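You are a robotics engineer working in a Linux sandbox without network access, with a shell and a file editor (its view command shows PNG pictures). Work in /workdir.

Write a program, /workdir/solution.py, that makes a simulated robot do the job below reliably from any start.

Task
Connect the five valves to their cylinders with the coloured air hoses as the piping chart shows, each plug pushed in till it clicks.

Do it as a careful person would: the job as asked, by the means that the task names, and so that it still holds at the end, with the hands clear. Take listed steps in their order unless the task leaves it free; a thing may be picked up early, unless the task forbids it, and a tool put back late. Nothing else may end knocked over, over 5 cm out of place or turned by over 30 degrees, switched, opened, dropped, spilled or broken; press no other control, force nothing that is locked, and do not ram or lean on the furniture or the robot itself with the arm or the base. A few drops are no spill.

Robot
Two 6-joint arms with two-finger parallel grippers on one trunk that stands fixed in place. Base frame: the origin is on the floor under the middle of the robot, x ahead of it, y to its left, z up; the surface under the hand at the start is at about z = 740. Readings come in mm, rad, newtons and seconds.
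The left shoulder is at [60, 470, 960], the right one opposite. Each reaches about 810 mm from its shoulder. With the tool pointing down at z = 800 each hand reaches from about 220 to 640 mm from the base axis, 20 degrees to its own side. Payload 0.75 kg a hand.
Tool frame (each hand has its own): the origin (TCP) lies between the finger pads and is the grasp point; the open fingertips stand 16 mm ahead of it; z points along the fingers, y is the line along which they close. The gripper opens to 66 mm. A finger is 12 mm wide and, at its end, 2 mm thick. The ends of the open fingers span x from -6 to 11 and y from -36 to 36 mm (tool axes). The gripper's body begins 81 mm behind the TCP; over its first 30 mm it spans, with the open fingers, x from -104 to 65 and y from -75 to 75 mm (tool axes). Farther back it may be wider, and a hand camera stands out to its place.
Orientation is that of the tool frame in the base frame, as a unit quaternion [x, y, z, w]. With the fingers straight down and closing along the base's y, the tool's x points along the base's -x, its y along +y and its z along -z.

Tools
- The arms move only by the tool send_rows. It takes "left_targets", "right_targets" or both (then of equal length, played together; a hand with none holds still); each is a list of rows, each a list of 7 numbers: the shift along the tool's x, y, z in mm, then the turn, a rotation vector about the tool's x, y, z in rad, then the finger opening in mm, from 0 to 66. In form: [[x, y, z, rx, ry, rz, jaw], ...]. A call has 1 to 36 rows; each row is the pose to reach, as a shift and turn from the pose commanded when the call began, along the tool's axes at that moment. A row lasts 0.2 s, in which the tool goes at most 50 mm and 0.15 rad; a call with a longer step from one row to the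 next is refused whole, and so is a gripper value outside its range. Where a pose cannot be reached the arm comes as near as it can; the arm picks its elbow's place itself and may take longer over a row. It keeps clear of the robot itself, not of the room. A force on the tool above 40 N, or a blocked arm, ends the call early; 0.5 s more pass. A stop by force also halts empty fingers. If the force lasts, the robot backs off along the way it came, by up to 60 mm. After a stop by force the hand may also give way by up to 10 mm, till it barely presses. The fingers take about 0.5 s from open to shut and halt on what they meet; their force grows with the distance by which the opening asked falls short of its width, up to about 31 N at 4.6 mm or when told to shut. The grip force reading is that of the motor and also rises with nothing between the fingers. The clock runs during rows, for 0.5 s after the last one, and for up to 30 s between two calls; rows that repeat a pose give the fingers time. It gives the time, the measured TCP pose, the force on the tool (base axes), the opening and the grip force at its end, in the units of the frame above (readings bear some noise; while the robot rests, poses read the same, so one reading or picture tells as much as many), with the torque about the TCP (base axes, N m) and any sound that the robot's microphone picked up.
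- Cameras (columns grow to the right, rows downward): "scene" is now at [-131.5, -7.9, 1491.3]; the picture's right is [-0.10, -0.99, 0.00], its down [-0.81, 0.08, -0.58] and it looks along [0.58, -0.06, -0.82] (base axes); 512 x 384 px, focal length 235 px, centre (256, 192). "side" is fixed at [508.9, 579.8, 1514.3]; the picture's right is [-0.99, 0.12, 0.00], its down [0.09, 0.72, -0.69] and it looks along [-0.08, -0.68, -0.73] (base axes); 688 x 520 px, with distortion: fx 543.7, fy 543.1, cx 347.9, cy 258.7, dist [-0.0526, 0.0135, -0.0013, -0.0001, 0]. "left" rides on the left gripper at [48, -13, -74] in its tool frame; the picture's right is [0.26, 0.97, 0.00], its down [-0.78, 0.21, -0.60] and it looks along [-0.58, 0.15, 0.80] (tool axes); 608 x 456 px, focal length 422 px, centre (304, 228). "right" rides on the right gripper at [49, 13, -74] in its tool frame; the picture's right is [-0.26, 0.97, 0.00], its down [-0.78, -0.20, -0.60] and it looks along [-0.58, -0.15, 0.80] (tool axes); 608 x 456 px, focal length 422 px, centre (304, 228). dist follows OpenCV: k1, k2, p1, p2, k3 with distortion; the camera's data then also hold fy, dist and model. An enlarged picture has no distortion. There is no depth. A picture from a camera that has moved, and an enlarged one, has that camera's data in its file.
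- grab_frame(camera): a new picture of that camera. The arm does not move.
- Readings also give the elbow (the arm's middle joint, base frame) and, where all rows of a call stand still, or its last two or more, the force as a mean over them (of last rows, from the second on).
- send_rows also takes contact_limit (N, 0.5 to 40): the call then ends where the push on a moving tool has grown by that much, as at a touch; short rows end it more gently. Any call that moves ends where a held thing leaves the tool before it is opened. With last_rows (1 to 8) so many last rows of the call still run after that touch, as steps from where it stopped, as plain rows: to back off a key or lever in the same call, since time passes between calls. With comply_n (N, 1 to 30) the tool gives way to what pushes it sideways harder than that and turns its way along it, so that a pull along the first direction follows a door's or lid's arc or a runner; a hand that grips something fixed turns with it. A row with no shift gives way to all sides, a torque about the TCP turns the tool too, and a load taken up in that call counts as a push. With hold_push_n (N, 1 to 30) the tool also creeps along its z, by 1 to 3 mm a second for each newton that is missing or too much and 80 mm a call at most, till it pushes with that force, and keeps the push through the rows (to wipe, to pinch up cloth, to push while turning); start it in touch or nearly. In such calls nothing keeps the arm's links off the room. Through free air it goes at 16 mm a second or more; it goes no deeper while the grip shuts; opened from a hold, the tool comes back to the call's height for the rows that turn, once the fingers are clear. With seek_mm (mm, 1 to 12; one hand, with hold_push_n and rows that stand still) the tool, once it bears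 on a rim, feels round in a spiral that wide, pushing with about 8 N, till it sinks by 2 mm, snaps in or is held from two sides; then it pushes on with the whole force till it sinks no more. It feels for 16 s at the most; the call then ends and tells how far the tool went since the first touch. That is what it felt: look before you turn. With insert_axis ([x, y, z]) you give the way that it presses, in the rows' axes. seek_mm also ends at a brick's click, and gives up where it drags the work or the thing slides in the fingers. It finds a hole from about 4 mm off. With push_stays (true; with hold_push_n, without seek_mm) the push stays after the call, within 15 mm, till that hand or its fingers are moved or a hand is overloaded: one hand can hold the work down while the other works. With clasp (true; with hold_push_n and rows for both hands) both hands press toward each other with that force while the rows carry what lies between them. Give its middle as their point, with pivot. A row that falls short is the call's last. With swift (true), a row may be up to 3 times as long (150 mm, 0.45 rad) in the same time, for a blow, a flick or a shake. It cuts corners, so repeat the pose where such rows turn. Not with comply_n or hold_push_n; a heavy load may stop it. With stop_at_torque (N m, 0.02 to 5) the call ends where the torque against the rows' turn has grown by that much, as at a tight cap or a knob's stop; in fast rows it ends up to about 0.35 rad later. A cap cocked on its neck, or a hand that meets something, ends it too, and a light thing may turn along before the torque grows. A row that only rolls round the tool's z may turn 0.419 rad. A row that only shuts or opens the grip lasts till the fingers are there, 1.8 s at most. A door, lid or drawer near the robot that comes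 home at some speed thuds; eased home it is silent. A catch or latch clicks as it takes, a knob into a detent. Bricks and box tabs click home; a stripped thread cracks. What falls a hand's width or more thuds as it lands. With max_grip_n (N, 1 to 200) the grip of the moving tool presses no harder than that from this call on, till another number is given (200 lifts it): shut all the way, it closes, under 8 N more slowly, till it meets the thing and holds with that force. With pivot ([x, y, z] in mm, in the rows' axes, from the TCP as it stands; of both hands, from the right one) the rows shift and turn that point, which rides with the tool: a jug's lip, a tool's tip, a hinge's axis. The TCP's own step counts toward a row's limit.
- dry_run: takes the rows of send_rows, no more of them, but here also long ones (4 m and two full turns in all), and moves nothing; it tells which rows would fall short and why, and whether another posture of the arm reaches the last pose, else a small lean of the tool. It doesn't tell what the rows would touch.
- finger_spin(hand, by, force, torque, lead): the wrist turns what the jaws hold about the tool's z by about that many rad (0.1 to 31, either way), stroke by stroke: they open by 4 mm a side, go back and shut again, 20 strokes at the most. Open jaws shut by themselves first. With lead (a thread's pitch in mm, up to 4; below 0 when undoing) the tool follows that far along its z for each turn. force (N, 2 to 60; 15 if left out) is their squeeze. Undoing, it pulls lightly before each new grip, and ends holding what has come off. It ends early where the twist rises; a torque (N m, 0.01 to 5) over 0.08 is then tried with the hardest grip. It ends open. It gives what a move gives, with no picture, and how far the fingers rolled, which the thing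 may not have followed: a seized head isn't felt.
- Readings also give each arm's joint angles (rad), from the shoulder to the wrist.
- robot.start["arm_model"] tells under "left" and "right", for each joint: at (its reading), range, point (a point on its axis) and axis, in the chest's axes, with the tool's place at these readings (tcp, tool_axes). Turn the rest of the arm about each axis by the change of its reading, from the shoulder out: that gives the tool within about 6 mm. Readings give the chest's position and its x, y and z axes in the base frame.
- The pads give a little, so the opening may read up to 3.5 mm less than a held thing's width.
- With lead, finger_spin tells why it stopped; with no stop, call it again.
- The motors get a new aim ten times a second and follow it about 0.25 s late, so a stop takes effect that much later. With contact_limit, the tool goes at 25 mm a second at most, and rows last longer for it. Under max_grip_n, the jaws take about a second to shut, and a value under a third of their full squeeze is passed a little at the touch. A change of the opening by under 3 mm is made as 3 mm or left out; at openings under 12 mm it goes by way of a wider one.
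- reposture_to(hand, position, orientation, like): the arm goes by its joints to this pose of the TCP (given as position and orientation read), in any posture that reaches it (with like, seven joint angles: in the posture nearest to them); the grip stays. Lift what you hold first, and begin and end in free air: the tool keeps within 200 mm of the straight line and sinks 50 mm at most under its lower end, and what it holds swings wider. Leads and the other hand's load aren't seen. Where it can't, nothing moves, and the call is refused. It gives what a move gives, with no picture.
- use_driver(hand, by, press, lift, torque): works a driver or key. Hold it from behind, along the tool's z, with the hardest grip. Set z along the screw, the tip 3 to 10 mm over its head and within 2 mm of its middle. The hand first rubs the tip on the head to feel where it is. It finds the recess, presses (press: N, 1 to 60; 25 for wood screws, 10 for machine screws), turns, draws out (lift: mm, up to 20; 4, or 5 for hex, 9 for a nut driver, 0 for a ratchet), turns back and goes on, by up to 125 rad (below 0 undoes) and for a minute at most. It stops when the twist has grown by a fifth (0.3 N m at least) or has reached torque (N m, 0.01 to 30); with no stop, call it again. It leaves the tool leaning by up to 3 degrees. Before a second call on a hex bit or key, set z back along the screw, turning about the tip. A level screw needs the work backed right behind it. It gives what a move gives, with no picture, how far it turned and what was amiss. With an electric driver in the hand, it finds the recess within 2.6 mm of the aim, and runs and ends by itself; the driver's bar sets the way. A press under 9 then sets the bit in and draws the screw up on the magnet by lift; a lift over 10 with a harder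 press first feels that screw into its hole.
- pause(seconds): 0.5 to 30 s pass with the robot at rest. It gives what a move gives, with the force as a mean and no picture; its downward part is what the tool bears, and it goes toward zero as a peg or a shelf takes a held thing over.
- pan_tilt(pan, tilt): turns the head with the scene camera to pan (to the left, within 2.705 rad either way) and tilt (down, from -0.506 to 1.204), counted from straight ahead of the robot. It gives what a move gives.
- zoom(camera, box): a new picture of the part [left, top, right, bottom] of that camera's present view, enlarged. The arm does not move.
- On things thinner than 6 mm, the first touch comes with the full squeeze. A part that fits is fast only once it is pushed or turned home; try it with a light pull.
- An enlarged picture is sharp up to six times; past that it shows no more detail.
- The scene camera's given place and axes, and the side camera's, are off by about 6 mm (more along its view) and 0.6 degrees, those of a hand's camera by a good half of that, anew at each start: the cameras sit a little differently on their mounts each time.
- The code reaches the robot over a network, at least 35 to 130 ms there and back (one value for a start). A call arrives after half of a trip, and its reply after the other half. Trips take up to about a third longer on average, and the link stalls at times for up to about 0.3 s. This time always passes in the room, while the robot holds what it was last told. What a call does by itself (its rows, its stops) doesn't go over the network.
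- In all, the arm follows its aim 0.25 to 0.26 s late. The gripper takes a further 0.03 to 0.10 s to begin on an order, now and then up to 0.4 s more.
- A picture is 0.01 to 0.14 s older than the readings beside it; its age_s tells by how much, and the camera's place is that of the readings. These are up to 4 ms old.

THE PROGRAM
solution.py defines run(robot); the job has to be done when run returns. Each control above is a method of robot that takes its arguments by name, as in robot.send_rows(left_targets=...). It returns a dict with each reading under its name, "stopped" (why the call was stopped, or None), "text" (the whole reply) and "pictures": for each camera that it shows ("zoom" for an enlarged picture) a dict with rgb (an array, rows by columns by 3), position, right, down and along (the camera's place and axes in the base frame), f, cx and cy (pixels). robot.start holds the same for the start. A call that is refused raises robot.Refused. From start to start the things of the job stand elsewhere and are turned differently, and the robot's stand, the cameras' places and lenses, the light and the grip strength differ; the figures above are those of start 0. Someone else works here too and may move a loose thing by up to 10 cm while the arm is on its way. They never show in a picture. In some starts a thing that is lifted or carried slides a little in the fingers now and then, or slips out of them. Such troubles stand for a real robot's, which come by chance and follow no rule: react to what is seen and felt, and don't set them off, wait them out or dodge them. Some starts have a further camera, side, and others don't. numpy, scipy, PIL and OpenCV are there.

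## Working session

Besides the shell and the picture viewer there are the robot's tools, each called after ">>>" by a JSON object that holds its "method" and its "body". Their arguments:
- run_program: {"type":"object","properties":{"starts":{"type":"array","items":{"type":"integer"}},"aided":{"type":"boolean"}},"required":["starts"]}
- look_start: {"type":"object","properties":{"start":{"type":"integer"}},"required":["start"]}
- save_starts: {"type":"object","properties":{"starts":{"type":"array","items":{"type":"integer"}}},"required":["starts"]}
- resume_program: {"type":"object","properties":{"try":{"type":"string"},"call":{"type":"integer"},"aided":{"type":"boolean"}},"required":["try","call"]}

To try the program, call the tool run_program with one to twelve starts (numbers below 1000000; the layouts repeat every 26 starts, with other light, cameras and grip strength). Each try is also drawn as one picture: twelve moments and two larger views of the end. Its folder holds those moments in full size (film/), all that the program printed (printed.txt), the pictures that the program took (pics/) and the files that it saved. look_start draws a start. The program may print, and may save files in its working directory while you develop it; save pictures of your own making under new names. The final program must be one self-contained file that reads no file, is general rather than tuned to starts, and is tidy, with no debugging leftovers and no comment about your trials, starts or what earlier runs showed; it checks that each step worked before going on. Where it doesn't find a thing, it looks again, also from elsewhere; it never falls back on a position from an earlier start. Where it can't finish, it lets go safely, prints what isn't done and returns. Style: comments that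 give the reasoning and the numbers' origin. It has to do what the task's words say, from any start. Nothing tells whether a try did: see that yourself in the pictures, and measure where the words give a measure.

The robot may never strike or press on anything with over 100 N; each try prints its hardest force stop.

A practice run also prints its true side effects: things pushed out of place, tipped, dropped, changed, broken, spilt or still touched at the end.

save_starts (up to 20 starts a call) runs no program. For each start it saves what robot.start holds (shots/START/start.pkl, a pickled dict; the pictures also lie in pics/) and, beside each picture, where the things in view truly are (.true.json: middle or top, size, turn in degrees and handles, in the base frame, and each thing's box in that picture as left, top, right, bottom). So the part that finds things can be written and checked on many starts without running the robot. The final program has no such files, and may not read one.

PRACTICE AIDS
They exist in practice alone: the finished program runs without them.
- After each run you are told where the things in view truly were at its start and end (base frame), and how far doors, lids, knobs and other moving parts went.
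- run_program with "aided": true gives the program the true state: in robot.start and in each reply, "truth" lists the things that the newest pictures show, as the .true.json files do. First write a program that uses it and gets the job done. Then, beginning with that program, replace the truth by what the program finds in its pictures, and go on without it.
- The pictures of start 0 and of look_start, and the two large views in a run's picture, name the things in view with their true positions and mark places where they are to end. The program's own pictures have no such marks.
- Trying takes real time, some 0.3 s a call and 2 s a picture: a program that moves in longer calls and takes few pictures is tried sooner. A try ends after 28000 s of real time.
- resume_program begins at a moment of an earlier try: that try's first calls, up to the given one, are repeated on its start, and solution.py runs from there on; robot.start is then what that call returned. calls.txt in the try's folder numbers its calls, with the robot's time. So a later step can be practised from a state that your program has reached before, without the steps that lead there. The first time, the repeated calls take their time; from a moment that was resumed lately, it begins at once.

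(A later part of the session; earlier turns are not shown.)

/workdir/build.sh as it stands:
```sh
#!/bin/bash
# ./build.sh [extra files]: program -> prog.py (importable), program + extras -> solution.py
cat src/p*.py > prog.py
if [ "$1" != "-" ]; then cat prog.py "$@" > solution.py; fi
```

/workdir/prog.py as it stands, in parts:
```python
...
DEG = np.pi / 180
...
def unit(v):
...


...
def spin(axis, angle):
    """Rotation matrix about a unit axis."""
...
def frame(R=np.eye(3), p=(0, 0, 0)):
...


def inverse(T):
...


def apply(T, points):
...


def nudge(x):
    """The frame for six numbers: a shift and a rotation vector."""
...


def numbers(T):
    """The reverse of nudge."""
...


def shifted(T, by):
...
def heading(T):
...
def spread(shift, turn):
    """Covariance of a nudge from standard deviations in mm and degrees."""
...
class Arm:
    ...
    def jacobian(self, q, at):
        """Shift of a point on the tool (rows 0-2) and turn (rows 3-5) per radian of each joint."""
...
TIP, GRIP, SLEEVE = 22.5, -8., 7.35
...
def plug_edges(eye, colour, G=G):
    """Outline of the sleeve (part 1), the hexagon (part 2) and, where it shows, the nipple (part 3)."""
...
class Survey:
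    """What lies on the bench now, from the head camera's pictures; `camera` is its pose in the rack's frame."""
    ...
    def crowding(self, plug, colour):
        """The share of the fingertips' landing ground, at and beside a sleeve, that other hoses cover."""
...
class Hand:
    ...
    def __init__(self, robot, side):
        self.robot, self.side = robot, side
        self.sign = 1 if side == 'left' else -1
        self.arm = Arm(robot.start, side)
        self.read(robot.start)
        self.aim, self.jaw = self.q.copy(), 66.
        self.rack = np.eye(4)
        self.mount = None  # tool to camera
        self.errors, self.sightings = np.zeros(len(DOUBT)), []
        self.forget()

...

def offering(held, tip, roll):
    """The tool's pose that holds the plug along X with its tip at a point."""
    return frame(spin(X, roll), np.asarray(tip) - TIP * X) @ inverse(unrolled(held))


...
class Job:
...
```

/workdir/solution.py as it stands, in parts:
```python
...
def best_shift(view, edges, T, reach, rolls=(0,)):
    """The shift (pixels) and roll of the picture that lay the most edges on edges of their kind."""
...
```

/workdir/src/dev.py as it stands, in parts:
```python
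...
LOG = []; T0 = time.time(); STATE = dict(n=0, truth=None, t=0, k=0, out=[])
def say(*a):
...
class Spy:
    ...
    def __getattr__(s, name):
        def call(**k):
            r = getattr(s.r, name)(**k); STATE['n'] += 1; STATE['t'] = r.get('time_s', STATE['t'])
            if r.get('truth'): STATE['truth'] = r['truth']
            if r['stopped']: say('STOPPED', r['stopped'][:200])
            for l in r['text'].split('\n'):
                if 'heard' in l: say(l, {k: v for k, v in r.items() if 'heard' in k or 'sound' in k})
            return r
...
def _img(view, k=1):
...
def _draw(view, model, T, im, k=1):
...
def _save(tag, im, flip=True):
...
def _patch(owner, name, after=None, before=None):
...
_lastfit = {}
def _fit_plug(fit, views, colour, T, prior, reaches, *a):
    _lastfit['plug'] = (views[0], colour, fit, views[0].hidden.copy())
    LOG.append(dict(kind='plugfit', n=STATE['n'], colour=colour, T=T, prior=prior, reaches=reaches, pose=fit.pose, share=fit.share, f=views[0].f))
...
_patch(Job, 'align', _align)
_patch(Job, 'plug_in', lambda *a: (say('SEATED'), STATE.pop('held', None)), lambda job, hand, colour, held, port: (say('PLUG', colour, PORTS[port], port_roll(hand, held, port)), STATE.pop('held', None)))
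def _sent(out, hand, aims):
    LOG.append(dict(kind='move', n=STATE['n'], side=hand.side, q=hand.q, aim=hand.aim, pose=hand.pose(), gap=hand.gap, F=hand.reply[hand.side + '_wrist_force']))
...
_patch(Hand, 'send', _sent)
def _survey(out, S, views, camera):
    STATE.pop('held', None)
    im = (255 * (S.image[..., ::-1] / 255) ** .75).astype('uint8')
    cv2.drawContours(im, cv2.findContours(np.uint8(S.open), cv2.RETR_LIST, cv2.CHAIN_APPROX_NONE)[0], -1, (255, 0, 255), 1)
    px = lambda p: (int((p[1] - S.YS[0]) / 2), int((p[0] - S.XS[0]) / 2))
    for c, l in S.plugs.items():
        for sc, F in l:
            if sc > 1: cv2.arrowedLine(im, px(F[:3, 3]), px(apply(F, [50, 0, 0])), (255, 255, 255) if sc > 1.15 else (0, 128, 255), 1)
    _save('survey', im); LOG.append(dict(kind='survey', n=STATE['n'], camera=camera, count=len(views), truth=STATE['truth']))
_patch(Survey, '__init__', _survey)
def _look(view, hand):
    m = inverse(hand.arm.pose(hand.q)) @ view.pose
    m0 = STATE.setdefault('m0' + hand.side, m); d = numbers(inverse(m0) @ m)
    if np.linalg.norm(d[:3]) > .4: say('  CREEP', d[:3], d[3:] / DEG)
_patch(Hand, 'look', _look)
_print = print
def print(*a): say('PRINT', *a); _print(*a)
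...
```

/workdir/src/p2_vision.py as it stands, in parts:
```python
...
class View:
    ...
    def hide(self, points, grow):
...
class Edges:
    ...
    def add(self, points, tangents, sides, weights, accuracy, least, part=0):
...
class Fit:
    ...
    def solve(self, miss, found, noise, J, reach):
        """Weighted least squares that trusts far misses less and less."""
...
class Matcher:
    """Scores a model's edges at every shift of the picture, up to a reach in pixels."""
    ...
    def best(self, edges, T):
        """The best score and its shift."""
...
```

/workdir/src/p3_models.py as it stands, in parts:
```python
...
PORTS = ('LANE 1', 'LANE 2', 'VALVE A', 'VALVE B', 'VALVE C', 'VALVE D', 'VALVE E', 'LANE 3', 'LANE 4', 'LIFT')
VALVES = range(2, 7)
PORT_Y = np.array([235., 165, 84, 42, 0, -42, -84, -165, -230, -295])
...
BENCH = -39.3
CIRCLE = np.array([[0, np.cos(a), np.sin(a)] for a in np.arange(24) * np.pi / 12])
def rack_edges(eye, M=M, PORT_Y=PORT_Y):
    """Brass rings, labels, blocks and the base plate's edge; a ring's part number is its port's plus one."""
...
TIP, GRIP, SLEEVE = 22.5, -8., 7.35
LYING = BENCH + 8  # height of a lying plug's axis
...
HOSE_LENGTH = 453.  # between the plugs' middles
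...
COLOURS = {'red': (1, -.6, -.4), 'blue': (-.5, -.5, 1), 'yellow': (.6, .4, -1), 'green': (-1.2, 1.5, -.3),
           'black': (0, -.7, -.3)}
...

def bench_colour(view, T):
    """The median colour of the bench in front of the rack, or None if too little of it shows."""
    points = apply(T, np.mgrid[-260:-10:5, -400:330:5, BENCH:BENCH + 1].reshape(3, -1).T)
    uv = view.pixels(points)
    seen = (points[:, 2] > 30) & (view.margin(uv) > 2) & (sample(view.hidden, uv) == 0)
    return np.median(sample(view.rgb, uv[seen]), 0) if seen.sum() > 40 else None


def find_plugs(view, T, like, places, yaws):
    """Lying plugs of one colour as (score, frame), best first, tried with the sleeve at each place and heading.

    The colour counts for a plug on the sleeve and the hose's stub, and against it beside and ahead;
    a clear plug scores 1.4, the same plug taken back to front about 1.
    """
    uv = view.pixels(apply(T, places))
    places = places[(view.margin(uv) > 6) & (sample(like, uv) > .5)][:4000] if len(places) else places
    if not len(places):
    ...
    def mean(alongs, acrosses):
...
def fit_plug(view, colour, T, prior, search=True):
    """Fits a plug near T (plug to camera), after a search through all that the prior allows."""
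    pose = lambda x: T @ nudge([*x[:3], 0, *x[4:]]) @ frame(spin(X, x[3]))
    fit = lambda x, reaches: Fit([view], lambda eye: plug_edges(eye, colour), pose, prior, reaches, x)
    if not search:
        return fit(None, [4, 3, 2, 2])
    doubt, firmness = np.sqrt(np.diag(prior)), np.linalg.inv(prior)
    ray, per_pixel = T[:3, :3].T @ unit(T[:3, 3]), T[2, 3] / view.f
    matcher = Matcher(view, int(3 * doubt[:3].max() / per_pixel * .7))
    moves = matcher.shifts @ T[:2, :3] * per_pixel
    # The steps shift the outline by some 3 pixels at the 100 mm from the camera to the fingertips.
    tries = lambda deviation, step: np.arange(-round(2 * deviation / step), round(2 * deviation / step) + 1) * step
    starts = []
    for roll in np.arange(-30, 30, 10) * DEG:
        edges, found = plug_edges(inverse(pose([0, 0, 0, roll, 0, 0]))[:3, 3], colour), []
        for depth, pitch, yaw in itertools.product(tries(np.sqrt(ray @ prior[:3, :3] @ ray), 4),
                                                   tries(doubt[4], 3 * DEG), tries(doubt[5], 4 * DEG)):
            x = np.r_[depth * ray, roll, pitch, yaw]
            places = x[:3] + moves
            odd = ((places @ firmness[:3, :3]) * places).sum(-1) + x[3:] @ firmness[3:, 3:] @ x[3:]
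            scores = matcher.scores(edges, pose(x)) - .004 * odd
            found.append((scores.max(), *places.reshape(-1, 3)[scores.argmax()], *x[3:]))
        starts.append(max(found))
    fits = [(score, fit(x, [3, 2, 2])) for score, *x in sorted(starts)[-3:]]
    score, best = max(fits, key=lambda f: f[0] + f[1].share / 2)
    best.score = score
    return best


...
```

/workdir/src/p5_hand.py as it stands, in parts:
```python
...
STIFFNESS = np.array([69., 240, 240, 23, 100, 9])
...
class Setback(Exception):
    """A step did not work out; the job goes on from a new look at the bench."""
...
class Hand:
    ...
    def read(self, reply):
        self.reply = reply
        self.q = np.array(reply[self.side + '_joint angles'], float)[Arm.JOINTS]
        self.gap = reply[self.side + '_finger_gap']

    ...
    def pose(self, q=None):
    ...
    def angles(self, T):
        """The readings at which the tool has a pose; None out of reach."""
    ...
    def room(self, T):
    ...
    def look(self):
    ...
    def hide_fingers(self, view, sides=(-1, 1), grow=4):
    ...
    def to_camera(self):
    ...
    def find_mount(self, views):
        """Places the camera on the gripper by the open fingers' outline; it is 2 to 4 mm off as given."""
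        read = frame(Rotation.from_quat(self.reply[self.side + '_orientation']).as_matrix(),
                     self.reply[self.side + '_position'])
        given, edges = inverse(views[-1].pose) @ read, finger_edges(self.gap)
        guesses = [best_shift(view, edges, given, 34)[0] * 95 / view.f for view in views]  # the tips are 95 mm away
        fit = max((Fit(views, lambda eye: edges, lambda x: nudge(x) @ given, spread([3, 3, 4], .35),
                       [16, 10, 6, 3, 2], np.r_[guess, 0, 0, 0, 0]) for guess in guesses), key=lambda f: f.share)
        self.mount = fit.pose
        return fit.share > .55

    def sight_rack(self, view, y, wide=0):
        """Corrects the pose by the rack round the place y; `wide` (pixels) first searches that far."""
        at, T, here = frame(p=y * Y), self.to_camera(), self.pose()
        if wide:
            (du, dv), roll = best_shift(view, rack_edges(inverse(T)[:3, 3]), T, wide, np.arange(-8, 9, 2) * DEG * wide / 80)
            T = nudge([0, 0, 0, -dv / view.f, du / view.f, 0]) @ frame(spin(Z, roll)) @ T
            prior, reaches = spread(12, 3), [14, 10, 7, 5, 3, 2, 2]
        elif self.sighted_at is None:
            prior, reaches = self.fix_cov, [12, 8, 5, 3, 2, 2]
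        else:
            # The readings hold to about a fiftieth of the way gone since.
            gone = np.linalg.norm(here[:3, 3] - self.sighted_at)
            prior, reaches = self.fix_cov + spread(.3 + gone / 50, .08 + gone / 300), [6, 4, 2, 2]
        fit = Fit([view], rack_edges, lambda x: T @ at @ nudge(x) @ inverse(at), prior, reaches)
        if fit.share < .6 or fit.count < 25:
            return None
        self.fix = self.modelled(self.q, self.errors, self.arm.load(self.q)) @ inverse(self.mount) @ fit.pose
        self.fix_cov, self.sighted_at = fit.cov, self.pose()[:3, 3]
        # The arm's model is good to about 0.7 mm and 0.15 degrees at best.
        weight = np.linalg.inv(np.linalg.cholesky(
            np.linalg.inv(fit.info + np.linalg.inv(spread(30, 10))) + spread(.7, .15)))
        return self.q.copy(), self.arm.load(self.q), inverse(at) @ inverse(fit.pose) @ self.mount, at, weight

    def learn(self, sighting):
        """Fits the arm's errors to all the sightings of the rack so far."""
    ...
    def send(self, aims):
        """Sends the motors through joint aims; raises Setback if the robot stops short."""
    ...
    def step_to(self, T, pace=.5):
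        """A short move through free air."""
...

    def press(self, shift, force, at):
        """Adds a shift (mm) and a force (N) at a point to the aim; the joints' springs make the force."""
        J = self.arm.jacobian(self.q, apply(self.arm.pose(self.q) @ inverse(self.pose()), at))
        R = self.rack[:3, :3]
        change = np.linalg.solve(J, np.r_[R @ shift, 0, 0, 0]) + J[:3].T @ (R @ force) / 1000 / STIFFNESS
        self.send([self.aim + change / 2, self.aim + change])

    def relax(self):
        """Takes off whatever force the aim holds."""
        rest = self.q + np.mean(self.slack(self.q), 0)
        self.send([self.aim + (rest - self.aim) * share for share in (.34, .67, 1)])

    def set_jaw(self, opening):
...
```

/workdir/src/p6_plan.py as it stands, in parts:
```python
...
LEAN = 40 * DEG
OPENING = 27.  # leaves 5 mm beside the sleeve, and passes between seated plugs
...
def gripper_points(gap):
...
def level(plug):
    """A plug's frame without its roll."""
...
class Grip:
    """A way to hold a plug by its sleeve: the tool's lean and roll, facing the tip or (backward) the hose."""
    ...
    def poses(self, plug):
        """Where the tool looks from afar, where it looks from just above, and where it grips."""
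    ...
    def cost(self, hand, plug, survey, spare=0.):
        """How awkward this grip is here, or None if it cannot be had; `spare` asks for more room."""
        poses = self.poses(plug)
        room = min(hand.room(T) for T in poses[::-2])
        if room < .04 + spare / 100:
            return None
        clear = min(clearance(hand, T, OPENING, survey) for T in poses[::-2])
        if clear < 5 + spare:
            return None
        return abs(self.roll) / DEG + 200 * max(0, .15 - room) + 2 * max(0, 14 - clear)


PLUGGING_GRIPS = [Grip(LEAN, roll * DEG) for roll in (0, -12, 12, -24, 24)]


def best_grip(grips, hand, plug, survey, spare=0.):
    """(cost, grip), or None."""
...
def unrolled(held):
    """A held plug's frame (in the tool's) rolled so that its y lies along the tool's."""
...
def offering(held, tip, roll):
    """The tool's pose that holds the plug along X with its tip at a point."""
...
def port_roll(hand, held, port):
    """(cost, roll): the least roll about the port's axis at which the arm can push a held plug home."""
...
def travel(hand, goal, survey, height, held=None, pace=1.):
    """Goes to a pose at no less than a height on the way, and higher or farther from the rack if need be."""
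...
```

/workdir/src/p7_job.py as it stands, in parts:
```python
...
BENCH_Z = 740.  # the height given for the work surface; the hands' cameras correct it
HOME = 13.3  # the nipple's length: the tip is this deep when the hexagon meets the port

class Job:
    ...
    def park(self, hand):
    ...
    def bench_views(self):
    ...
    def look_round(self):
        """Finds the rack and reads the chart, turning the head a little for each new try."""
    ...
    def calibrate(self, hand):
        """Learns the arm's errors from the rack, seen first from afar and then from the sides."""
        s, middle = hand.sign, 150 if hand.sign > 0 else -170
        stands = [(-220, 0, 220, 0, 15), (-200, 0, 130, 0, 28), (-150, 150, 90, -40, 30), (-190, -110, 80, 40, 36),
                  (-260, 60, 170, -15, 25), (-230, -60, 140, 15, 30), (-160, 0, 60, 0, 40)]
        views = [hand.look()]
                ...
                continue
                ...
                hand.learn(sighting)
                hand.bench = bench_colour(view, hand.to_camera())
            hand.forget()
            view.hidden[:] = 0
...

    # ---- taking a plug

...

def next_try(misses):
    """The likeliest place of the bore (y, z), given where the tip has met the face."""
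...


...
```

View /workdir/v/a.png

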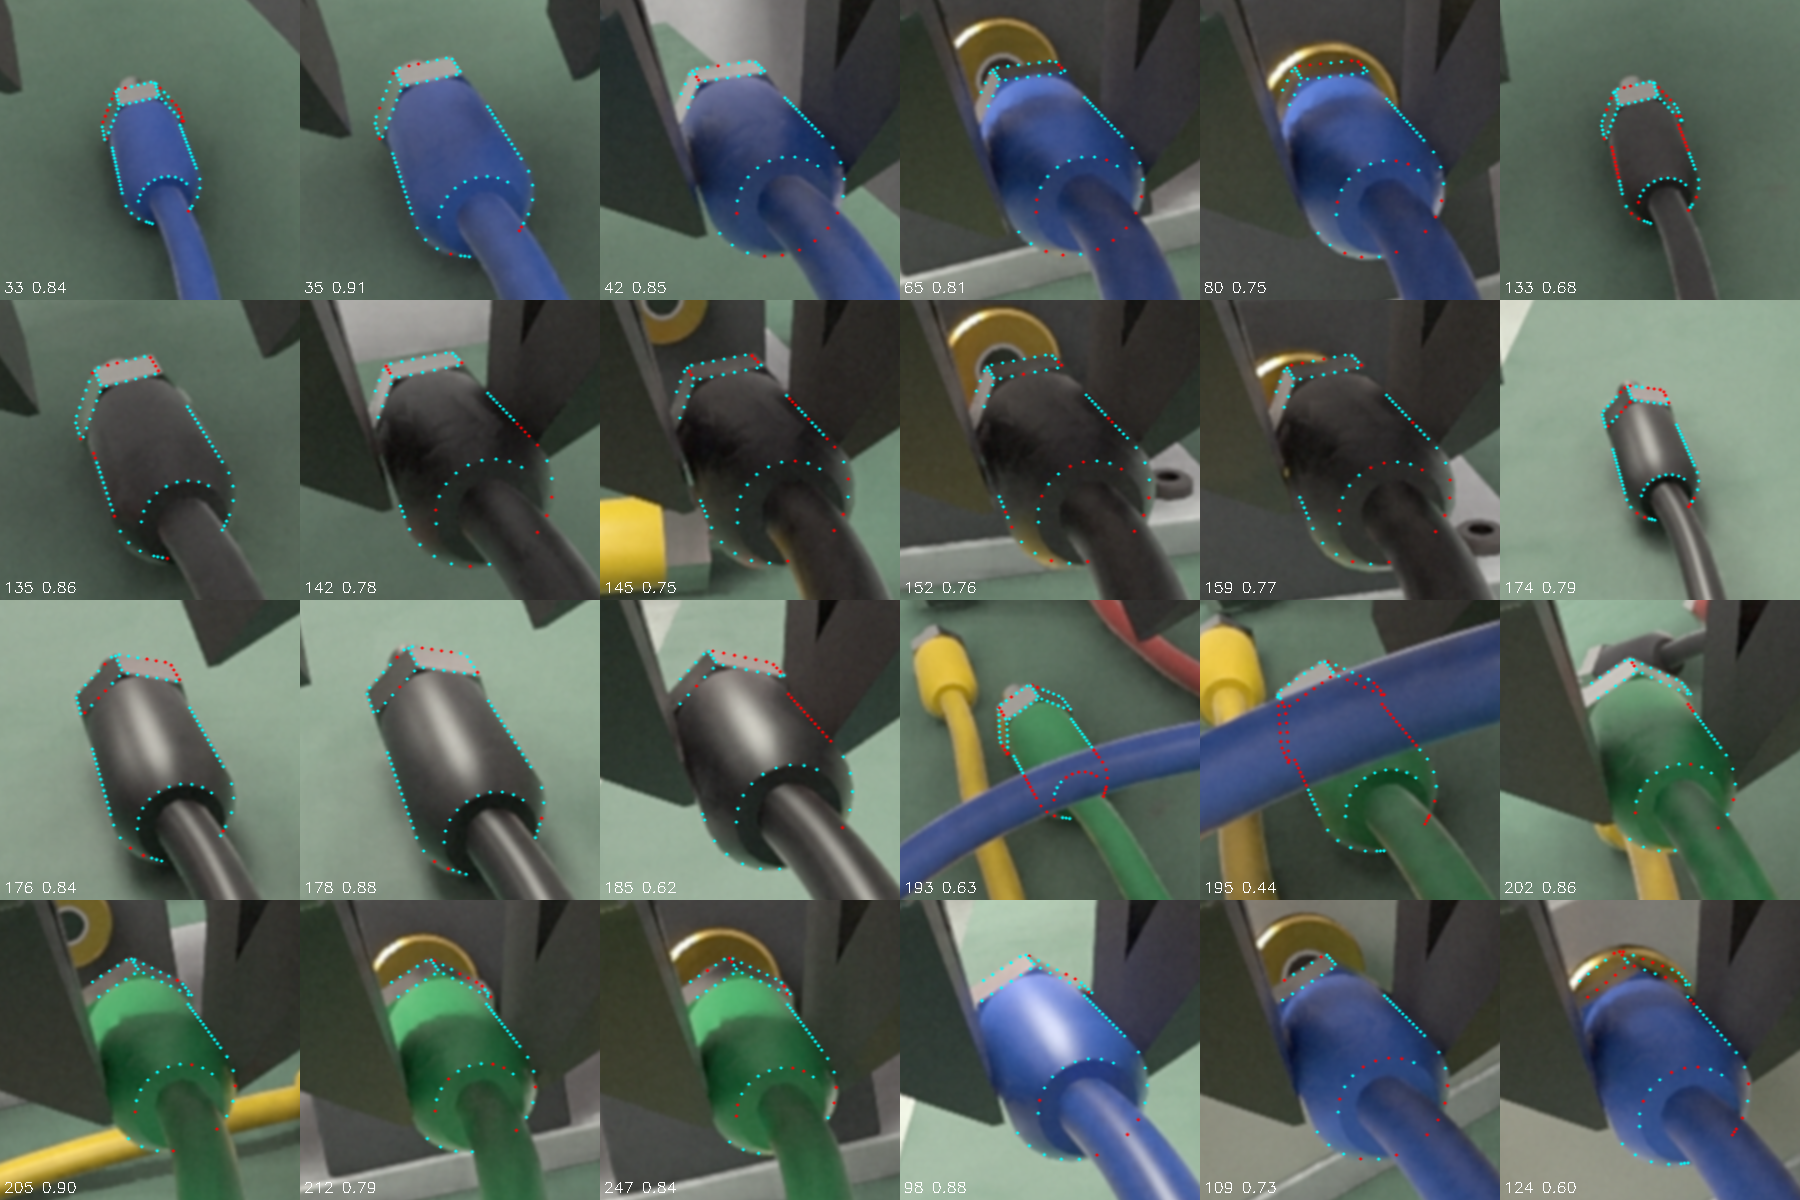

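```bash
cd /workdir && python3 - <<'E'
s=open('src/p3_models.py').read()
a=s.index('def bench_colour');b=s.index('def find_plugs');s=s[:a]+s[b:]
s=s.replace('''    # The steps shift the outline by some 3 pixels at the 100 mm from the camera to the fingertips.
    tries = lambda deviation, step: np.arange(-round(2 * deviation / step), round(2 * deviation / step) + 1) * step
''','''
    def tries(deviation, step):
        """Steps of a size that shifts the outline by 3 pixels when it is 100 mm from the camera."""
        step *= T[2, 3] / 100
        return np.arange(-round(2 * deviation / step), round(2 * deviation / step) + 1) * step

''')
open('src/p3_models.py','w').write(s)

s=open('src/p5_hand.py').read()
s=s.replace('''        self.gap = reply[''','''        # The angles come rounded to a milliradian, which is 0.7 mm; the tool's place is read finer.
        at = self.arm.pose(self.q)[:3, 3]
        self.q[:3] += np.linalg.solve(self.arm.jacobian(self.q, at)[:3, :3], reply[self.side + '_position'] - at)
        self.gap = reply[''')
s=s.replace('''        guesses = [best_shift(view, edges, given, 34)[0] * 95 / view.f for view in views]  # the tips are 95 mm away''',
'''        guesses = [Matcher(view, 34, 2).best(edges, given)[1] * 95 / view.f for view in views]  # the tips are 95 mm away''')
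s=s.replace('''            (du, dv), roll = best_shift(view, rack_edges(inverse(T)[:3, 3]), T, wide, np.arange(-8, 9, 2) * DEG * wide / 80)
            T = nudge([0, 0, 0, -dv / view.f, du / view.f, 0]) @ frame(spin(Z, roll)) @ T
''','''            matcher, edges = Matcher(view, wide, 2), rack_edges(inverse(T)[:3, 3])
            rolled = [frame(spin(Z, roll)) @ T for roll in np.arange(-8, 9, 1.6) * DEG * wide / 80]
            (_, (du, dv)), T = max(((matcher.best(edges, T), T) for T in rolled), key=lambda match: match[0][0])
            T = nudge([0, 0, 0, -dv / view.f, du / view.f, 0]) @ T
''')
a=s.index('    def press(');b=s.index('    def relax(')
s=s[:a]+'''    def glide(self, shift):
        """Shifts the aim without turning it.

        Small turns reach the motors in jumps of some 10 mrad, which throw the tool about by 2 mm;
        plain shifts that keep their direction are followed to 0.3 mm.
        """
        aim = self.arm.angles(shifted(self.arm.pose(self.aim), self.rack[:3, :3] @ shift))
        if self.arm.room(aim) < -.1:
            raise Setback('out of reach')
        self.send([aim])

    def press(self, T, lead, force, at):
        """Aims at a pose, plus the slack `lead`, plus what the joints' springs need for a force at a point."""
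        q = self.angles(T)
        if q is None:
            raise Setback('out of reach')
        J = self.arm.jacobian(q, apply(self.arm.pose(q) @ inverse(T), at))
        aim = q + lead + J[:3].T @ (self.rack[:3, :3] @ force) / 1000 / STIFFNESS
        count = int(abs(aim - self.aim).max() / .04) + 2
        self.send([self.aim + (aim - self.aim) * (i + 1) / count for i in range(count)])

'''+s[b:]
open('src/p5_hand.py','w').write(s)

s=open('src/p6_plan.py').read()
s=s.replace('''PLUGGING_GRIPS = [Grip(LEAN, roll * DEG) for roll in (0, -12, 12, -24, 24)]
''','''PLUGGING_GRIPS = [Grip(LEAN, roll * DEG) for roll in (0, -12, 12, -24, 24)]
MOVING_GRIPS = [Grip(lean * DEG, roll * DEG, backward) for roll in (0, -18, 18, -36, 36)
                for backward in (False, True) for lean in (20, 40, 0)]
''')
s=s.replace("return abs(self.roll) / DEG + 200","return abs(self.roll) / DEG + 5 * self.backward + 200")
open('src/p6_plan.py','w').write(s)

s=open('src/p7_job.py').read()
s=s.replace("                hand.bench = bench_colour(view, hand.to_camera())\n","")
a=s.index('    # ---- taking a plug');b=s.index('def next_try')
s=s[:a]+'''    # ---- taking a plug and laying it down

    def spot(self, hand, colour, expected, doubt):
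        """A lying plug's pose by the hand's camera, or None if it does not show where it is expected."""
        view, T = hand.look(), hand.to_camera()
        hand.hide_fingers(view)
        fit = fit_plug(view, colour, T @ level(expected), doubt)
        return inverse(T) @ fit.pose if fit.share > .55 else None

    def take(self, hand, colour, plug, grip):
        """Grips a lying plug and lifts it; gives its pose in the tool's frame."""
        hand.jaw = 40.
        travel(hand, grip.poses(plug)[0], self.survey, BENCH + 110)
        seen = self.spot(hand, colour, plug, spread([7, 6, 3.5], [40, 3, 5]))
        hand.jaw = OPENING
        if seen is None:
            # Another hose may cross the line of sight; from higher up it does not.
            hand.step_to(shifted(grip.poses(plug)[1], 45 * Z))
            seen = self.spot(hand, colour, plug, spread([7, 6, 3.5], [40, 5, 7]))
        if seen is None:
            raise Setback('the plug is not where it was')
        for _ in range(3):
            plug = seen
            if grip.cost(hand, plug, self.survey, -4) is None:
                raise Setback('the plug lies awkwardly')
            hand.step_to(grip.poses(plug)[1])
            seen = self.spot(hand, colour, plug, spread([3.5, 2.5, 2], [40, 2, 2.5]))
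            if seen is None:
                break
            off = numbers(inverse(hand.pose()) @ grip.poses(seen)[1])
            if np.linalg.norm(off[:3]) < 7 and np.linalg.norm(off[3:]) < 5 * DEG:
                plug = seen
                break
        goal = grip.poses(plug)[2]
        hand.step_to(shifted(goal, 13 * Z))
        # The last 1.5 mm make sure that the fingertips are down at the bench.
        for above in (7, 2, -1.5):
            hand.glide(goal[:3, 3] + above * Z - hand.pose()[:3, 3])
        hand.set_jaw(0.)
        # Squeezed, the 16 mm sleeve reads about 14.
        if not 11.5 < hand.gap < 16.5:
            raise Setback('the fingers shut to %.0f mm' % hand.gap)
        hand.held = centred(inverse(hand.pose()) @ plug)
        hand.step_to(shifted(hand.pose(), 45 * Z))

    def feel(self, hand, view, colour, search):
        """Sees how the plug lies in the fingers; it searches if told to, or if the plug seems to have slid."""
        hidden, view.hidden = view.hidden, np.zeros_like(view.hidden)
        hand.hide_fingers(view, (-hand.sign,), 2)
        # Against the rack the plug's outline is too unsure to tell its distance any better.
        ray = unit(inverse(hand.mount @ hand.held)[:3, 3])
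        flat = np.eye(6) - .8 * np.outer(np.r_[ray, 0, 0, 0], np.r_[ray, 0, 0, 0])
        fit = fit_plug(view, colour, hand.mount @ hand.held, flat @ spread([.3, .15, .3], [1, .5, .25]) @ flat, False)
        if search or fit.share < hand.clarity - .15:
            other = fit_plug(view, colour, hand.mount @ centred(hand.held), spread([3.5, .4, 2.5], [40, 4, .7]))
            if other.share > fit.share + .1 or not hand.clarity:
                fit = other
        view.hidden = hidden
        if fit.share < .4:
            raise Setback('the plug does not show in the fingers')
        hand.held, hand.clarity = inverse(hand.mount) @ fit.pose, hand.clarity or fit.share

    def lay_down(self, hand, plug):
        """Lays the held plug at a pose on the bench."""
        T = plug @ inverse(unrolled(hand.held))
        T = frame(spin(plug[:3, 0], hand.roll), plug[:3, 3]) @ frame(p=-plug[:3, 3]) @ T
        lowest = apply(T, gripper_points(OPENING))[:, 2].min()
        T = shifted(T, max(0, BENCH + 2 - lowest) * Z)
        travel(hand, shifted(T, 30 * Z), self.survey, BENCH + 60, hand.held, .6)
        hand.step_to(shifted(T, 2 * Z))
        self.let_go(hand)

    def let_go(self, hand):
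        hand.held = None
        hand.set_jaw(OPENING)
        hand.step_to(shifted(hand.pose(), 45 * Z - 10 * X))

    # ---- plugging it in

    def align(self, hand, colour, port, search=False):
        """Places both the plug and the port by one picture."""
        view = hand.look()
        self.feel(hand, view, colour, search)
        hand.hide_fingers(view)
        view.hide(apply(hand.mount @ hand.held, np.vstack([8.5 * CIRCLE + x * X for x in (-22, 9.5)])), 3)
        return hand.sight_rack(view, PORT_Y[port])

    @staticmethod
    def tip(hand, port):
        return apply(hand.pose() @ hand.held, TIP * X) - PORT_Y[port] * Y

    def approach(self, hand, colour, port, aim):
        """Brings the tip up to the port's face at the point `aim` (y, z), without a joint reversing."""
        for x in (-34, -25, -18, -12, -7.5, -4, -1.5, 1):
            tip = self.tip(hand, port)
            step = x - tip[0]
            if step > .7:
                hand.glide(np.r_[step, np.clip(.8 * (aim - tip[1:]), -.45 * step, .45 * step)])
            if x in (-18, -7.5):
                self.align(hand, colour, port)
            if x == -1.5:
                lead, touch = hand.aim - hand.q, self.tip(hand, port)[1:]
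        return lead, touch

    def push(self, hand, port, lead, patience):
        """Pushes along the port's axis, harder whenever the plug stalls; tells whether it clicked.

        A tip that has not sunk in at `patience` newtons has missed the bore.
        """
        mouth, force = PORT_Y[port] * Y, 2.
        for _ in range(20):
            before = self.tip(hand, port)
            hand.press(offering(hand.held, mouth + before + 1.2 * X, hand.roll), lead, force * X, mouth)
            depth = self.tip(hand, port)[0]
            if hand.reply.get('heard') in ('snap', 'click'):
                return True
            if depth - before[0] < 1.2:
                if force >= MOST_PUSH or (force >= patience and depth < 2):
                    break
                force += 3
        return False

    def plug_in(self, hand, colour, port):
        mouth, misses = PORT_Y[port] * Y, []
        hand.clarity = 0
        self.feel(hand, hand.look(), colour, True)
        way = port_roll(hand, hand.held, port)
        if way is None:
            raise Setback('the port is out of reach with this grip')
        hand.roll = way[1]
        offer = lambda *point: offering(hand.held, mouth + point, hand.roll)
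        travel(hand, offer(-62, 0, 2), self.survey, BENCH + 75, hand.held, .6)
        sighting = self.align(hand, colour, port)
        if sighting is None:
            raise Setback('the port does not show')
        for attempt in range(10):
            hand.step_to(offer(-45, 0, 0))
            lead, touch = self.approach(hand, colour, port, next_try(misses))
            try:
                if self.push(hand, port, lead, 5 + 6 * (attempt % 3 == 2)):
                    break
            except Setback:
                pass
            tip = self.tip(hand, port)
            if tip[0] < 5.5:
                misses.append(touch)
            hand.relax()
            for back in (4, 10):
                hand.step_to(shifted(hand.pose(), -back * X))
            hand.step_to(offer(-62, 0, 2))
            self.align(hand, colour, port, True)
        else:
            raise Setback('the plug does not go in')
        self.seated.add(port)
        hand.relax()
        hand.held = None
        hand.set_jaw(OPENING - 3)
        T = hand.pose()
        hand.step_to(shifted(T, -14 * X + 14 * T[:3, :3] @ [-np.sin(LEAN), 0, -np.cos(LEAN)]))
        hand.step_to(shifted(T, -55 * X + 55 * Z))
        hand.learn(sighting)

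    # ---- choosing what to do

    def loose_ends(self, colour):
        """The loose plugs of a hose, each with the port that it is to go to."""
        ports = [p for p, c in enumerate(self.colours) if c == colour and p not in self.seated]
        plugs = [plug for score, plug in self.survey.plugs[colour] if score > 1.1][:len(ports)]
        plugs.sort(key=lambda plug: -plug[1, 3])
        if len(plugs) < len(ports):
            return [(plug, ports[0 if heading(plug) > 0 else -1]) for plug in plugs]
        return list(zip(plugs, ports))

    def direct(self, plug, port, spare=0.):
        """(cost, hand, grip) for taking a plug straight to its port, or None."""
        options = []
        for hand in self.hands:
            way = port_roll(hand, inverse(PLUGGING_GRIPS[0].tool), port)
            grip = way and best_grip(PLUGGING_GRIPS, hand, plug, self.survey, spare)
            if grip:
                options.append((way[0] + grip[0], hand, grip[1]))
        return min(options, key=lambda option: option[0], default=None)

    def staging(self, colour, plug, port):
        """(cost, hand, grip, place) for first moving a plug to where it can be gripped for its port, or None."""
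        grips = [(grip.cost(hand, plug, self.survey), hand, grip) for hand in self.hands for grip in MOVING_GRIPS]
        grips = sorted((g for g in grips if g[0] is not None), key=lambda g: g[0])[:8]
        anchors = [(-90, PORT_Y[p], LYING) for p in self.seated if self.colours[p] == colour]
        places = []
        for x, dy, share in itertools.product((-115, -145, -175, -205), range(-200, 201, 40), (1, .7, .4)):
            place = frame(spin(Z, share * np.clip(heading(plug), -1.8, 1.8)), (x, plug[1, 3] + dy, LYING))
            way = np.linalg.norm(place[:3, 3] - plug[:3, 3])
            if way > 35 and all(150 < np.linalg.norm(place[:3, 3] - anchor) < HOSE_LENGTH - 130 for anchor in anchors):
                places.append((way / 4 + 25 * (1 - share) + 400 * self.survey.crowding(place, colour), place))
        for cost, place in sorted(places, key=lambda p: p[0])[:60 if grips else 0]:
            onward = self.direct(place, port, 8)
            if onward and onward[0] < 40:
                for grip_cost, hand, grip in grips:
                    if grip.cost(hand, place, self.survey) is not None:
                        return cost / 2 + grip_cost, hand, grip, place
        return None

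    def next_step(self):
        """The hose to work on, and the cheapest way to get on with it.

        A hose that is begun is finished. Otherwise the one nearest the rack comes first, since the
        loops of connected hoses would cover its plugs. Its outer port comes first, which pulls the
        other end toward the arm that needs it.
        """
        def urgency(colour):
            ends = self.loose_ends(colour)
            begun = any(self.colours[port] == colour for port in self.seated)
            crowded = min(self.survey.crowding(plug, colour) for plug, _ in ends)
            return (-np.mean([plug[0, 3] for plug, _ in ends]) - 300 * begun + 1500 * crowded
                    + 150 * sum(c == colour for c, _ in self.failures))

        for colour in sorted(filter(self.loose_ends, COLOURS), key=urgency):
            options = []
            for plug, port in self.loose_ends(colour):
                toll = 25 * (port in VALVES) + 300 * self.survey.crowding(plug, colour)
                toll += 30 * self.failures.count((colour, port))
                option = self.direct(plug, port)
                if option and self.failures.count((colour, port)) % 3 < 2:
                    options.append((toll + option[0], plug, port, *option[1:], None))
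                else:
                    option = self.staging(colour, plug, port)
                    if option:
                        options.append((toll + 40 + option[0], plug, port, *option[1:]))
            if options:
                return colour, *min(options, key=lambda option: option[0])[1:]
        return None

    def recover(self, hand):
        """After a setback: takes the force off, and lays down what the hand holds."""
        try:
            hand.relax()
            if hand.held is not None and hand.gap > 10:
                plug = hand.pose() @ hand.held
                hand.step_to(shifted(hand.pose(), -15 * X))
                self.lay_down(hand, frame(spin(Z, heading(plug)), (min(plug[0, 3], -120), plug[1, 3], LYING)))
                return
        except Setback:
            pass
        self.let_go(hand)

    def run(self):
        if not self.look_round() or not all([self.calibrate(hand) for hand in self.hands]):
            return
        for _ in range(40):
            self.survey = Survey(self.bench_views(), self.camera)
            step = self.next_step()
            if step is None or len(self.failures) >= 6:
                break
            colour, plug, port, hand, grip, place = step
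            try:
                hand.roll = grip.roll * (-1 if grip.backward else 1)
                self.take(hand, colour, plug, grip)
                if place is None:
                    self.plug_in(hand, colour, port)
                else:
                    self.lay_down(hand, place)
            except Setback as setback:
                print('%s hose to %s: %s' % (colour, PORTS[port], setback))
                self.failures.append((colour, port))
                self.recover(hand)
            self.park(hand)


'''+s[b:]
s=s.replace("HOME = 13.3","MOST_PUSH = 20.\nHOME = 13.3")
open('src/p7_job.py','w').write(s)
E
```

```text
(no output)
```

```bash
cd /workdir && python3 - <<'E'
s=open('src/p7_job.py').read()
a=s.index('    def lay_down(');b=s.index('    def let_go(')
s=s[:a]+'''    def lay_down(self, hand, grip, place):
        """Lays the held plug at a place on the bench."""
        T = grip.poses(place)[2]
        travel(hand, shifted(T, 30 * Z), self.survey, BENCH + 60, hand.held, .6)
        hand.step_to(shifted(T, 3 * Z))
        self.let_go(hand)

'''+s[b:]
s=s.replace("def push(self, hand, port, lead, patience)","def push(self, hand, port, roll, lead, patience)").replace("1.2 * X, hand.roll)","1.2 * X, roll)")
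s=s.replace("        hand.roll = way[1]\n","        roll = way[1]\n").replace("mouth + point, hand.roll)","mouth + point, roll)").replace("self.push(hand, port, lead,","self.push(hand, port, roll, lead,")
s=s.replace("                hand.roll = grip.roll * (-1 if grip.backward else 1)\n","").replace("self.lay_down(hand, place)","self.lay_down(hand, grip, place)")
a=s.index("    def recover(");b=s.index("    def run(self)")
s=s[:a]+'''    def recover(self, hand, grip):
        """After a setback: takes the force off, and lays down what the hand holds."""
        try:
            hand.relax()
            if hand.held is not None and hand.gap > 10:
                plug = hand.pose() @ hand.held
                hand.step_to(shifted(hand.pose(), -15 * X))
                for x, dy in itertools.product((-120, -170), (0, 60, 120)):
                    place = frame(spin(Z, heading(plug)), (min(plug[0, 3], x), plug[1, 3] + hand.sign * dy, LYING))
                    if grip.cost(hand, place, self.survey) is not None:
                        return self.lay_down(hand, grip, place)
        except Setback:
            pass
        self.let_go(hand)

'''+s[b:]
s=s.replace("self.recover(hand)","self.recover(hand, grip)")
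s=s.replace('"""Grips a lying plug and lifts it; gives its pose in the tool\'s frame."""','"""Grips a lying plug and lifts it."""')
open('src/p7_job.py','w').write(s)
s=open('src/p6_plan.py').read()
s=s.replace('''def offering(''','''def centred(held):
    """A held plug's frame as the pads leave it: midway between them, and parallel to them."""
    axis = unit(held[:3, 0] * (1, 0, 1))
    return frame(np.c_[axis, Y, np.cross(axis, Y)], held[:3, 3] * (1, 0, 1))


def offering(''')
open('src/p6_plan.py','w').write(s)
s=open('src/p5_hand.py').read()
s=s.replace("        self.errors, self.sightings =","        self.held, self.clarity = None, 0  # a held plug's pose in the tool's frame, and how well it showed\n        self.errors, self.sightings =")
open('src/p5_hand.py','w').write(s)

s=open('src/dev.py').read()
a=s.index("def _fit_plug");b=s.index("def _survey")
s=s[:a]+'''def _fit_plug(fit, view, colour, T, prior, search=True):
    _lastfit['plug'] = (view, colour, fit, view.hidden.copy())
    if search: say('    search share %.2f score %.2f x' % (fit.share, fit.score), fit.x[:3], fit.x[3:] / DEG)
    LOG.append(dict(kind='plugfit', n=STATE['n'], colour=colour, T=T, prior=prior, search=search, pose=fit.pose, share=fit.share, f=view.f))
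_patch(None, 'fit_plug', _fit_plug)
def _plugpic(im=None, T=None):
    view, colour, fit, hidden = _lastfit['plug']; h, view.hidden = view.hidden, hidden
    im = _img(view) if im is None else im
    _draw(view, lambda e: plug_edges(e, colour), fit.pose if T is None else T, im); view.hidden = h
    return im
def _desc(T): return '%s yaw %.0f pitch %.1f' % (T[:3, 3], heading(T) / DEG, np.arcsin(T[2, 0]) / DEG)
def _spot(plug, job, hand, colour, expected, doubt):
    if plug is None: say(' spot NONE')
    else: say(' spot', _desc(plug), 'moved', plug[:3, 3] - expected[:3, 3])
    _save('spot', _plugpic())
_patch(Job, 'spot', _spot)
def _held(held): return 'held %s lean %.1f skew %.1f' % (apply(held, GRIP * X), np.arctan2(held[2, 0], -held[0, 0]) / DEG, np.arcsin(held[1, 0]) / DEG)
_patch(Job, 'take', lambda out, job, hand, *a: say(' took gap', hand.gap, _held(hand.held)), lambda job, hand, colour, plug, grip: say('TAKE', hand.side, colour, _desc(plug), 'lean %.0f roll %.0f' % (grip.lean / DEG, grip.roll / DEG), 'back' * grip.backward, 'crowd %.2f' % job.survey.crowding(plug, colour)))
_patch(Job, 'lay_down', None, lambda job, hand, grip, place: (STATE.pop('port', None), say('LAY', _desc(place))))
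def _feel(out, job, hand, view, colour, search):
    if 'felt' not in STATE: say(' felt', _held(hand.held), 'share %.2f' % hand.clarity); _save('took', _plugpic(None, hand.mount @ hand.held)); STATE['felt'] = 1
_patch(Job, 'feel', _feel)
def _sight(out, hand, view, y, wide=0):
    im = _img(view); _draw(view, rack_edges, hand.to_camera(), im); _lastfit['rack'] = im
    if wide: say(' sight', hand.side, out is not None, numbers(hand.fix)[:3], numbers(hand.fix)[3:] / DEG); _save('cal', im)
_patch(Hand, 'sight_rack', _sight)
def _align(out, job, hand, colour, port, search=False):
    P = hand.pose() @ hand.held; at = frame(p=PORT_Y[port] * Y); fx = numbers(inverse(at) @ hand.fix @ at)
    say('  align tip', job.tip(hand, port), 'dir %.1f %.1f' % (heading(P) / DEG, np.arcsin(P[2, 0]) / DEG), _held(hand.held), 'share %.2f' % _lastfit['plug'][2].share, 'rack', out is not None, 'fix', fx[:3], fx[3:] / DEG)
    _save('align', _plugpic(_lastfit['rack'], hand.mount @ hand.held)); STATE['port'] = port
_patch(Job, 'align', _align)
_patch(Job, 'plug_in', lambda *a: say('SEATED'), lambda job, hand, colour, port: (say('PLUG', colour, PORTS[port], np.round((port_roll(hand, hand.held, port) or (0, 0))[1] / DEG)), STATE.pop('port', None), STATE.pop('felt', None)))
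_patch(Job, 'push', lambda out, *a: say('  push', out), lambda job, hand, port, *a: say('  touch', job.tip(hand, port)))
_patch(Hand, 'press', None, lambda hand, T, lead, force, at: STATE.__setitem__('force', force[0]))
def _sent(out, hand, aims):
    LOG.append(dict(kind='move', n=STATE['n'], side=hand.side, q=hand.q, aim=hand.aim, pose=hand.pose(), gap=hand.gap, F=hand.reply[hand.side + '_wrist_force']))
    if 'port' in STATE and hand.held is not None:
        P = hand.pose() @ hand.held
        say('     tip', Job.tip(hand, STATE['port']), 'dir %.1f %.1f' % (heading(P) / DEG, np.arcsin(P[2, 0]) / DEG), 'f', STATE.pop('force', ''), 'F', np.array(hand.reply[hand.side + '_wrist_force']), 'lag', np.round((hand.aim - hand.q) * 1e3).astype(int))
_patch(Hand, 'send', _sent)
'''+s[b:]
s=s.replace("    STATE.pop('held', None)\n","    STATE.pop('port', None)\n")
a=s.index("def _look");b=s.index("_print = print");s=s[:a]+s[b:]
s=s.replace("say(l, {k: v for k, v in r.items() if 'heard' in k or 'sound' in k})","say(l)")
open('src/dev.py','w').write(s)
E
./build.sh src/dev.py && python3 -c "import solution" && python3 -m pyflakes prog.py 2>/dev/null
```

```text
(no output)
```

>>> {"method": "run_program", "body": {"starts": [0,1]}}

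```text
start 0: the program ran to its end; ended at 757 s after 594 calls; force stops 0; side effects: none; picture: runs/021_start0/film.png
truly, at the start (base frame, mm): red air hose middle [429.0, -146.0, 745.0]; red hose plug middle [398.0, 78.0, 748.0], turned -173.0 degrees; red hose plug middle [460.0, -370.0, 748.0], turned -173.0 degrees; blue air hose middle [310.0, 13.0, 745.0]; blue hose plug middle [325.0, 239.0, 748.0], turned -5.0 degrees; blue hose plug middle [298.0, -213.0, 748.0], turned 176.0 degrees; yellow air hose middle [503.0, -91.0, 745.0]; yellow hose plug middle [508.0, 136.0, 748.0], turned 179.0 degrees; yellow hose plug middle [498.0, -317.0, 748.0], turned 178.0 degrees; black air hose middle [366.0, -151.0, 745.0]; black hose plug middle [327.0, 72.0, 748.0], turned -173.0 degrees; black hose plug middle [408.0, -373.0, 748.0], turned -171.0 degrees; green air hose middle [472.0, -29.0, 745.0]; green hose plug middle [460.0, 197.0, 748.0], turned -178.0 degrees; green hose plug middle [482.0, -255.0, 748.0], turned -178.0 degrees
truly, at the end (base frame, mm): red air hose middle [416.0, 136.0, 762.0]; red hose plug middle [530.0, 205.0, 780.0], turned 86.0 degrees; red hose plug middle [531.0, 54.0, 780.0], turned -100.0 degrees; blue air hose middle [318.0, -186.0, 739.0]; blue hose plug middle [173.0, -178.0, 598.0], turned 15.0 degrees; blue hose plug middle [531.0, -195.0, 780.0], turned -91.0 degrees; yellow air hose middle [445.0, -2.0, 768.0]; yellow hose plug middle [531.0, 134.0, 780.0], turned 91.0 degrees; yellow hose plug middle [531.0, -31.0, 780.0], turned -88.0 degrees; black air hose middle [427.0, -195.0, 773.0]; black hose plug middle [531.0, -72.0, 780.0], turned -89.0 degrees; black hose plug middle [531.0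, -325.0, 780.0], turned -89.0 degrees; green air hose middle [448.0, -129.0, 765.0]; green hose plug middle [531.0, -114.0, 780.0], turned 76.0 degrees; green hose plug middle [531.0, -259.0, 780.0], turned 88.0 degrees; red tape gun middle [459.0, 427.0, 769.0], turned 5.0 degrees
black hose to LIFT: the port does not show
seated 9 failures 1 cpu 61 real 821

start 1: the program ran to its end; ended at 733 s after 565 calls; force stops 0; side effects: none; picture: runs/021_start1/film.png
truly, at the start (base frame, mm): red air hose middle [456.0, 38.0, 745.0]; red hose plug middle [477.0, 263.0, 747.0], turned 174.0 degrees; red hose plug middle [456.0, -189.0, 747.0], turned 4.0 degrees; blue air hose middle [302.0, 13.0, 745.0]; blue hose plug middle [289.0, 239.0, 748.0], turned 3.0 degrees; blue hose plug middle [314.0, -213.0, 748.0], turned -177.0 degrees; yellow air hose middle [487.0, -125.0, 745.0]; yellow hose plug middle [478.0, 101.0, 748.0], turned -178.0 degrees; yellow hose plug middle [497.0, -352.0, 748.0], turned -178.0 degrees; black air hose middle [325.0, -86.0, 745.0]; black hose plug middle [320.0, 140.0, 748.0], turned -179.0 degrees; black hose plug middle [330.0, -313.0, 748.0], turned -179.0 degrees; green air hose middle [406.0, -149.0, 745.0]; green hose plug middle [366.0, 74.0, 748.0], turned -172.0 degrees; green hose plug middle [454.0, -371.0, 748.0], turned -166.0 degrees
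truly, at the end (base frame, mm): red air hose middle [416.0, 133.0, 763.0]; red hose plug middle [531.0, 205.0, 780.0], turned 89.0 degrees; red hose plug middle [531.0, 53.0, 780.0], turned 172.0 degrees; blue air hose middle [420.0, -90.0, 771.0]; blue hose plug middle [531.0, 11.0, 780.0], turned -89.0 degrees; blue hose plug middle [531.0, -195.0, 780.0], turned -91.0 degrees; yellow air hose middle [417.0, 51.0, 761.0]; yellow hose plug middle [531.0, 135.0, 780.0], turned -91.0 degrees; yellow hose plug middle [531.0, -30.0, 780.0], turned -89.0 degrees; black air hose middle [428.0, -196.0, 768.0]; black hose plug middle [531.0, -72.0, 780.0], turned -88.0 degrees; black hose plug middle [531.0, -325.0, 780.0], turned -91.0 degrees; green air hose middle [416.0, -182.0, 761.0]; green hose plug middle [531.0, -114.0, 780.0], turned -88.0 degrees; green hose plug middle [531.0, -260.0, 780.0], turned -91.0 degrees; red tape gun middle [459.0, 427.0, 769.0], turned 5.0 degrees
red hose to VALVE A: the plug does not show in the fingers
seated 10 failures 1 cpu 56 real 748
```

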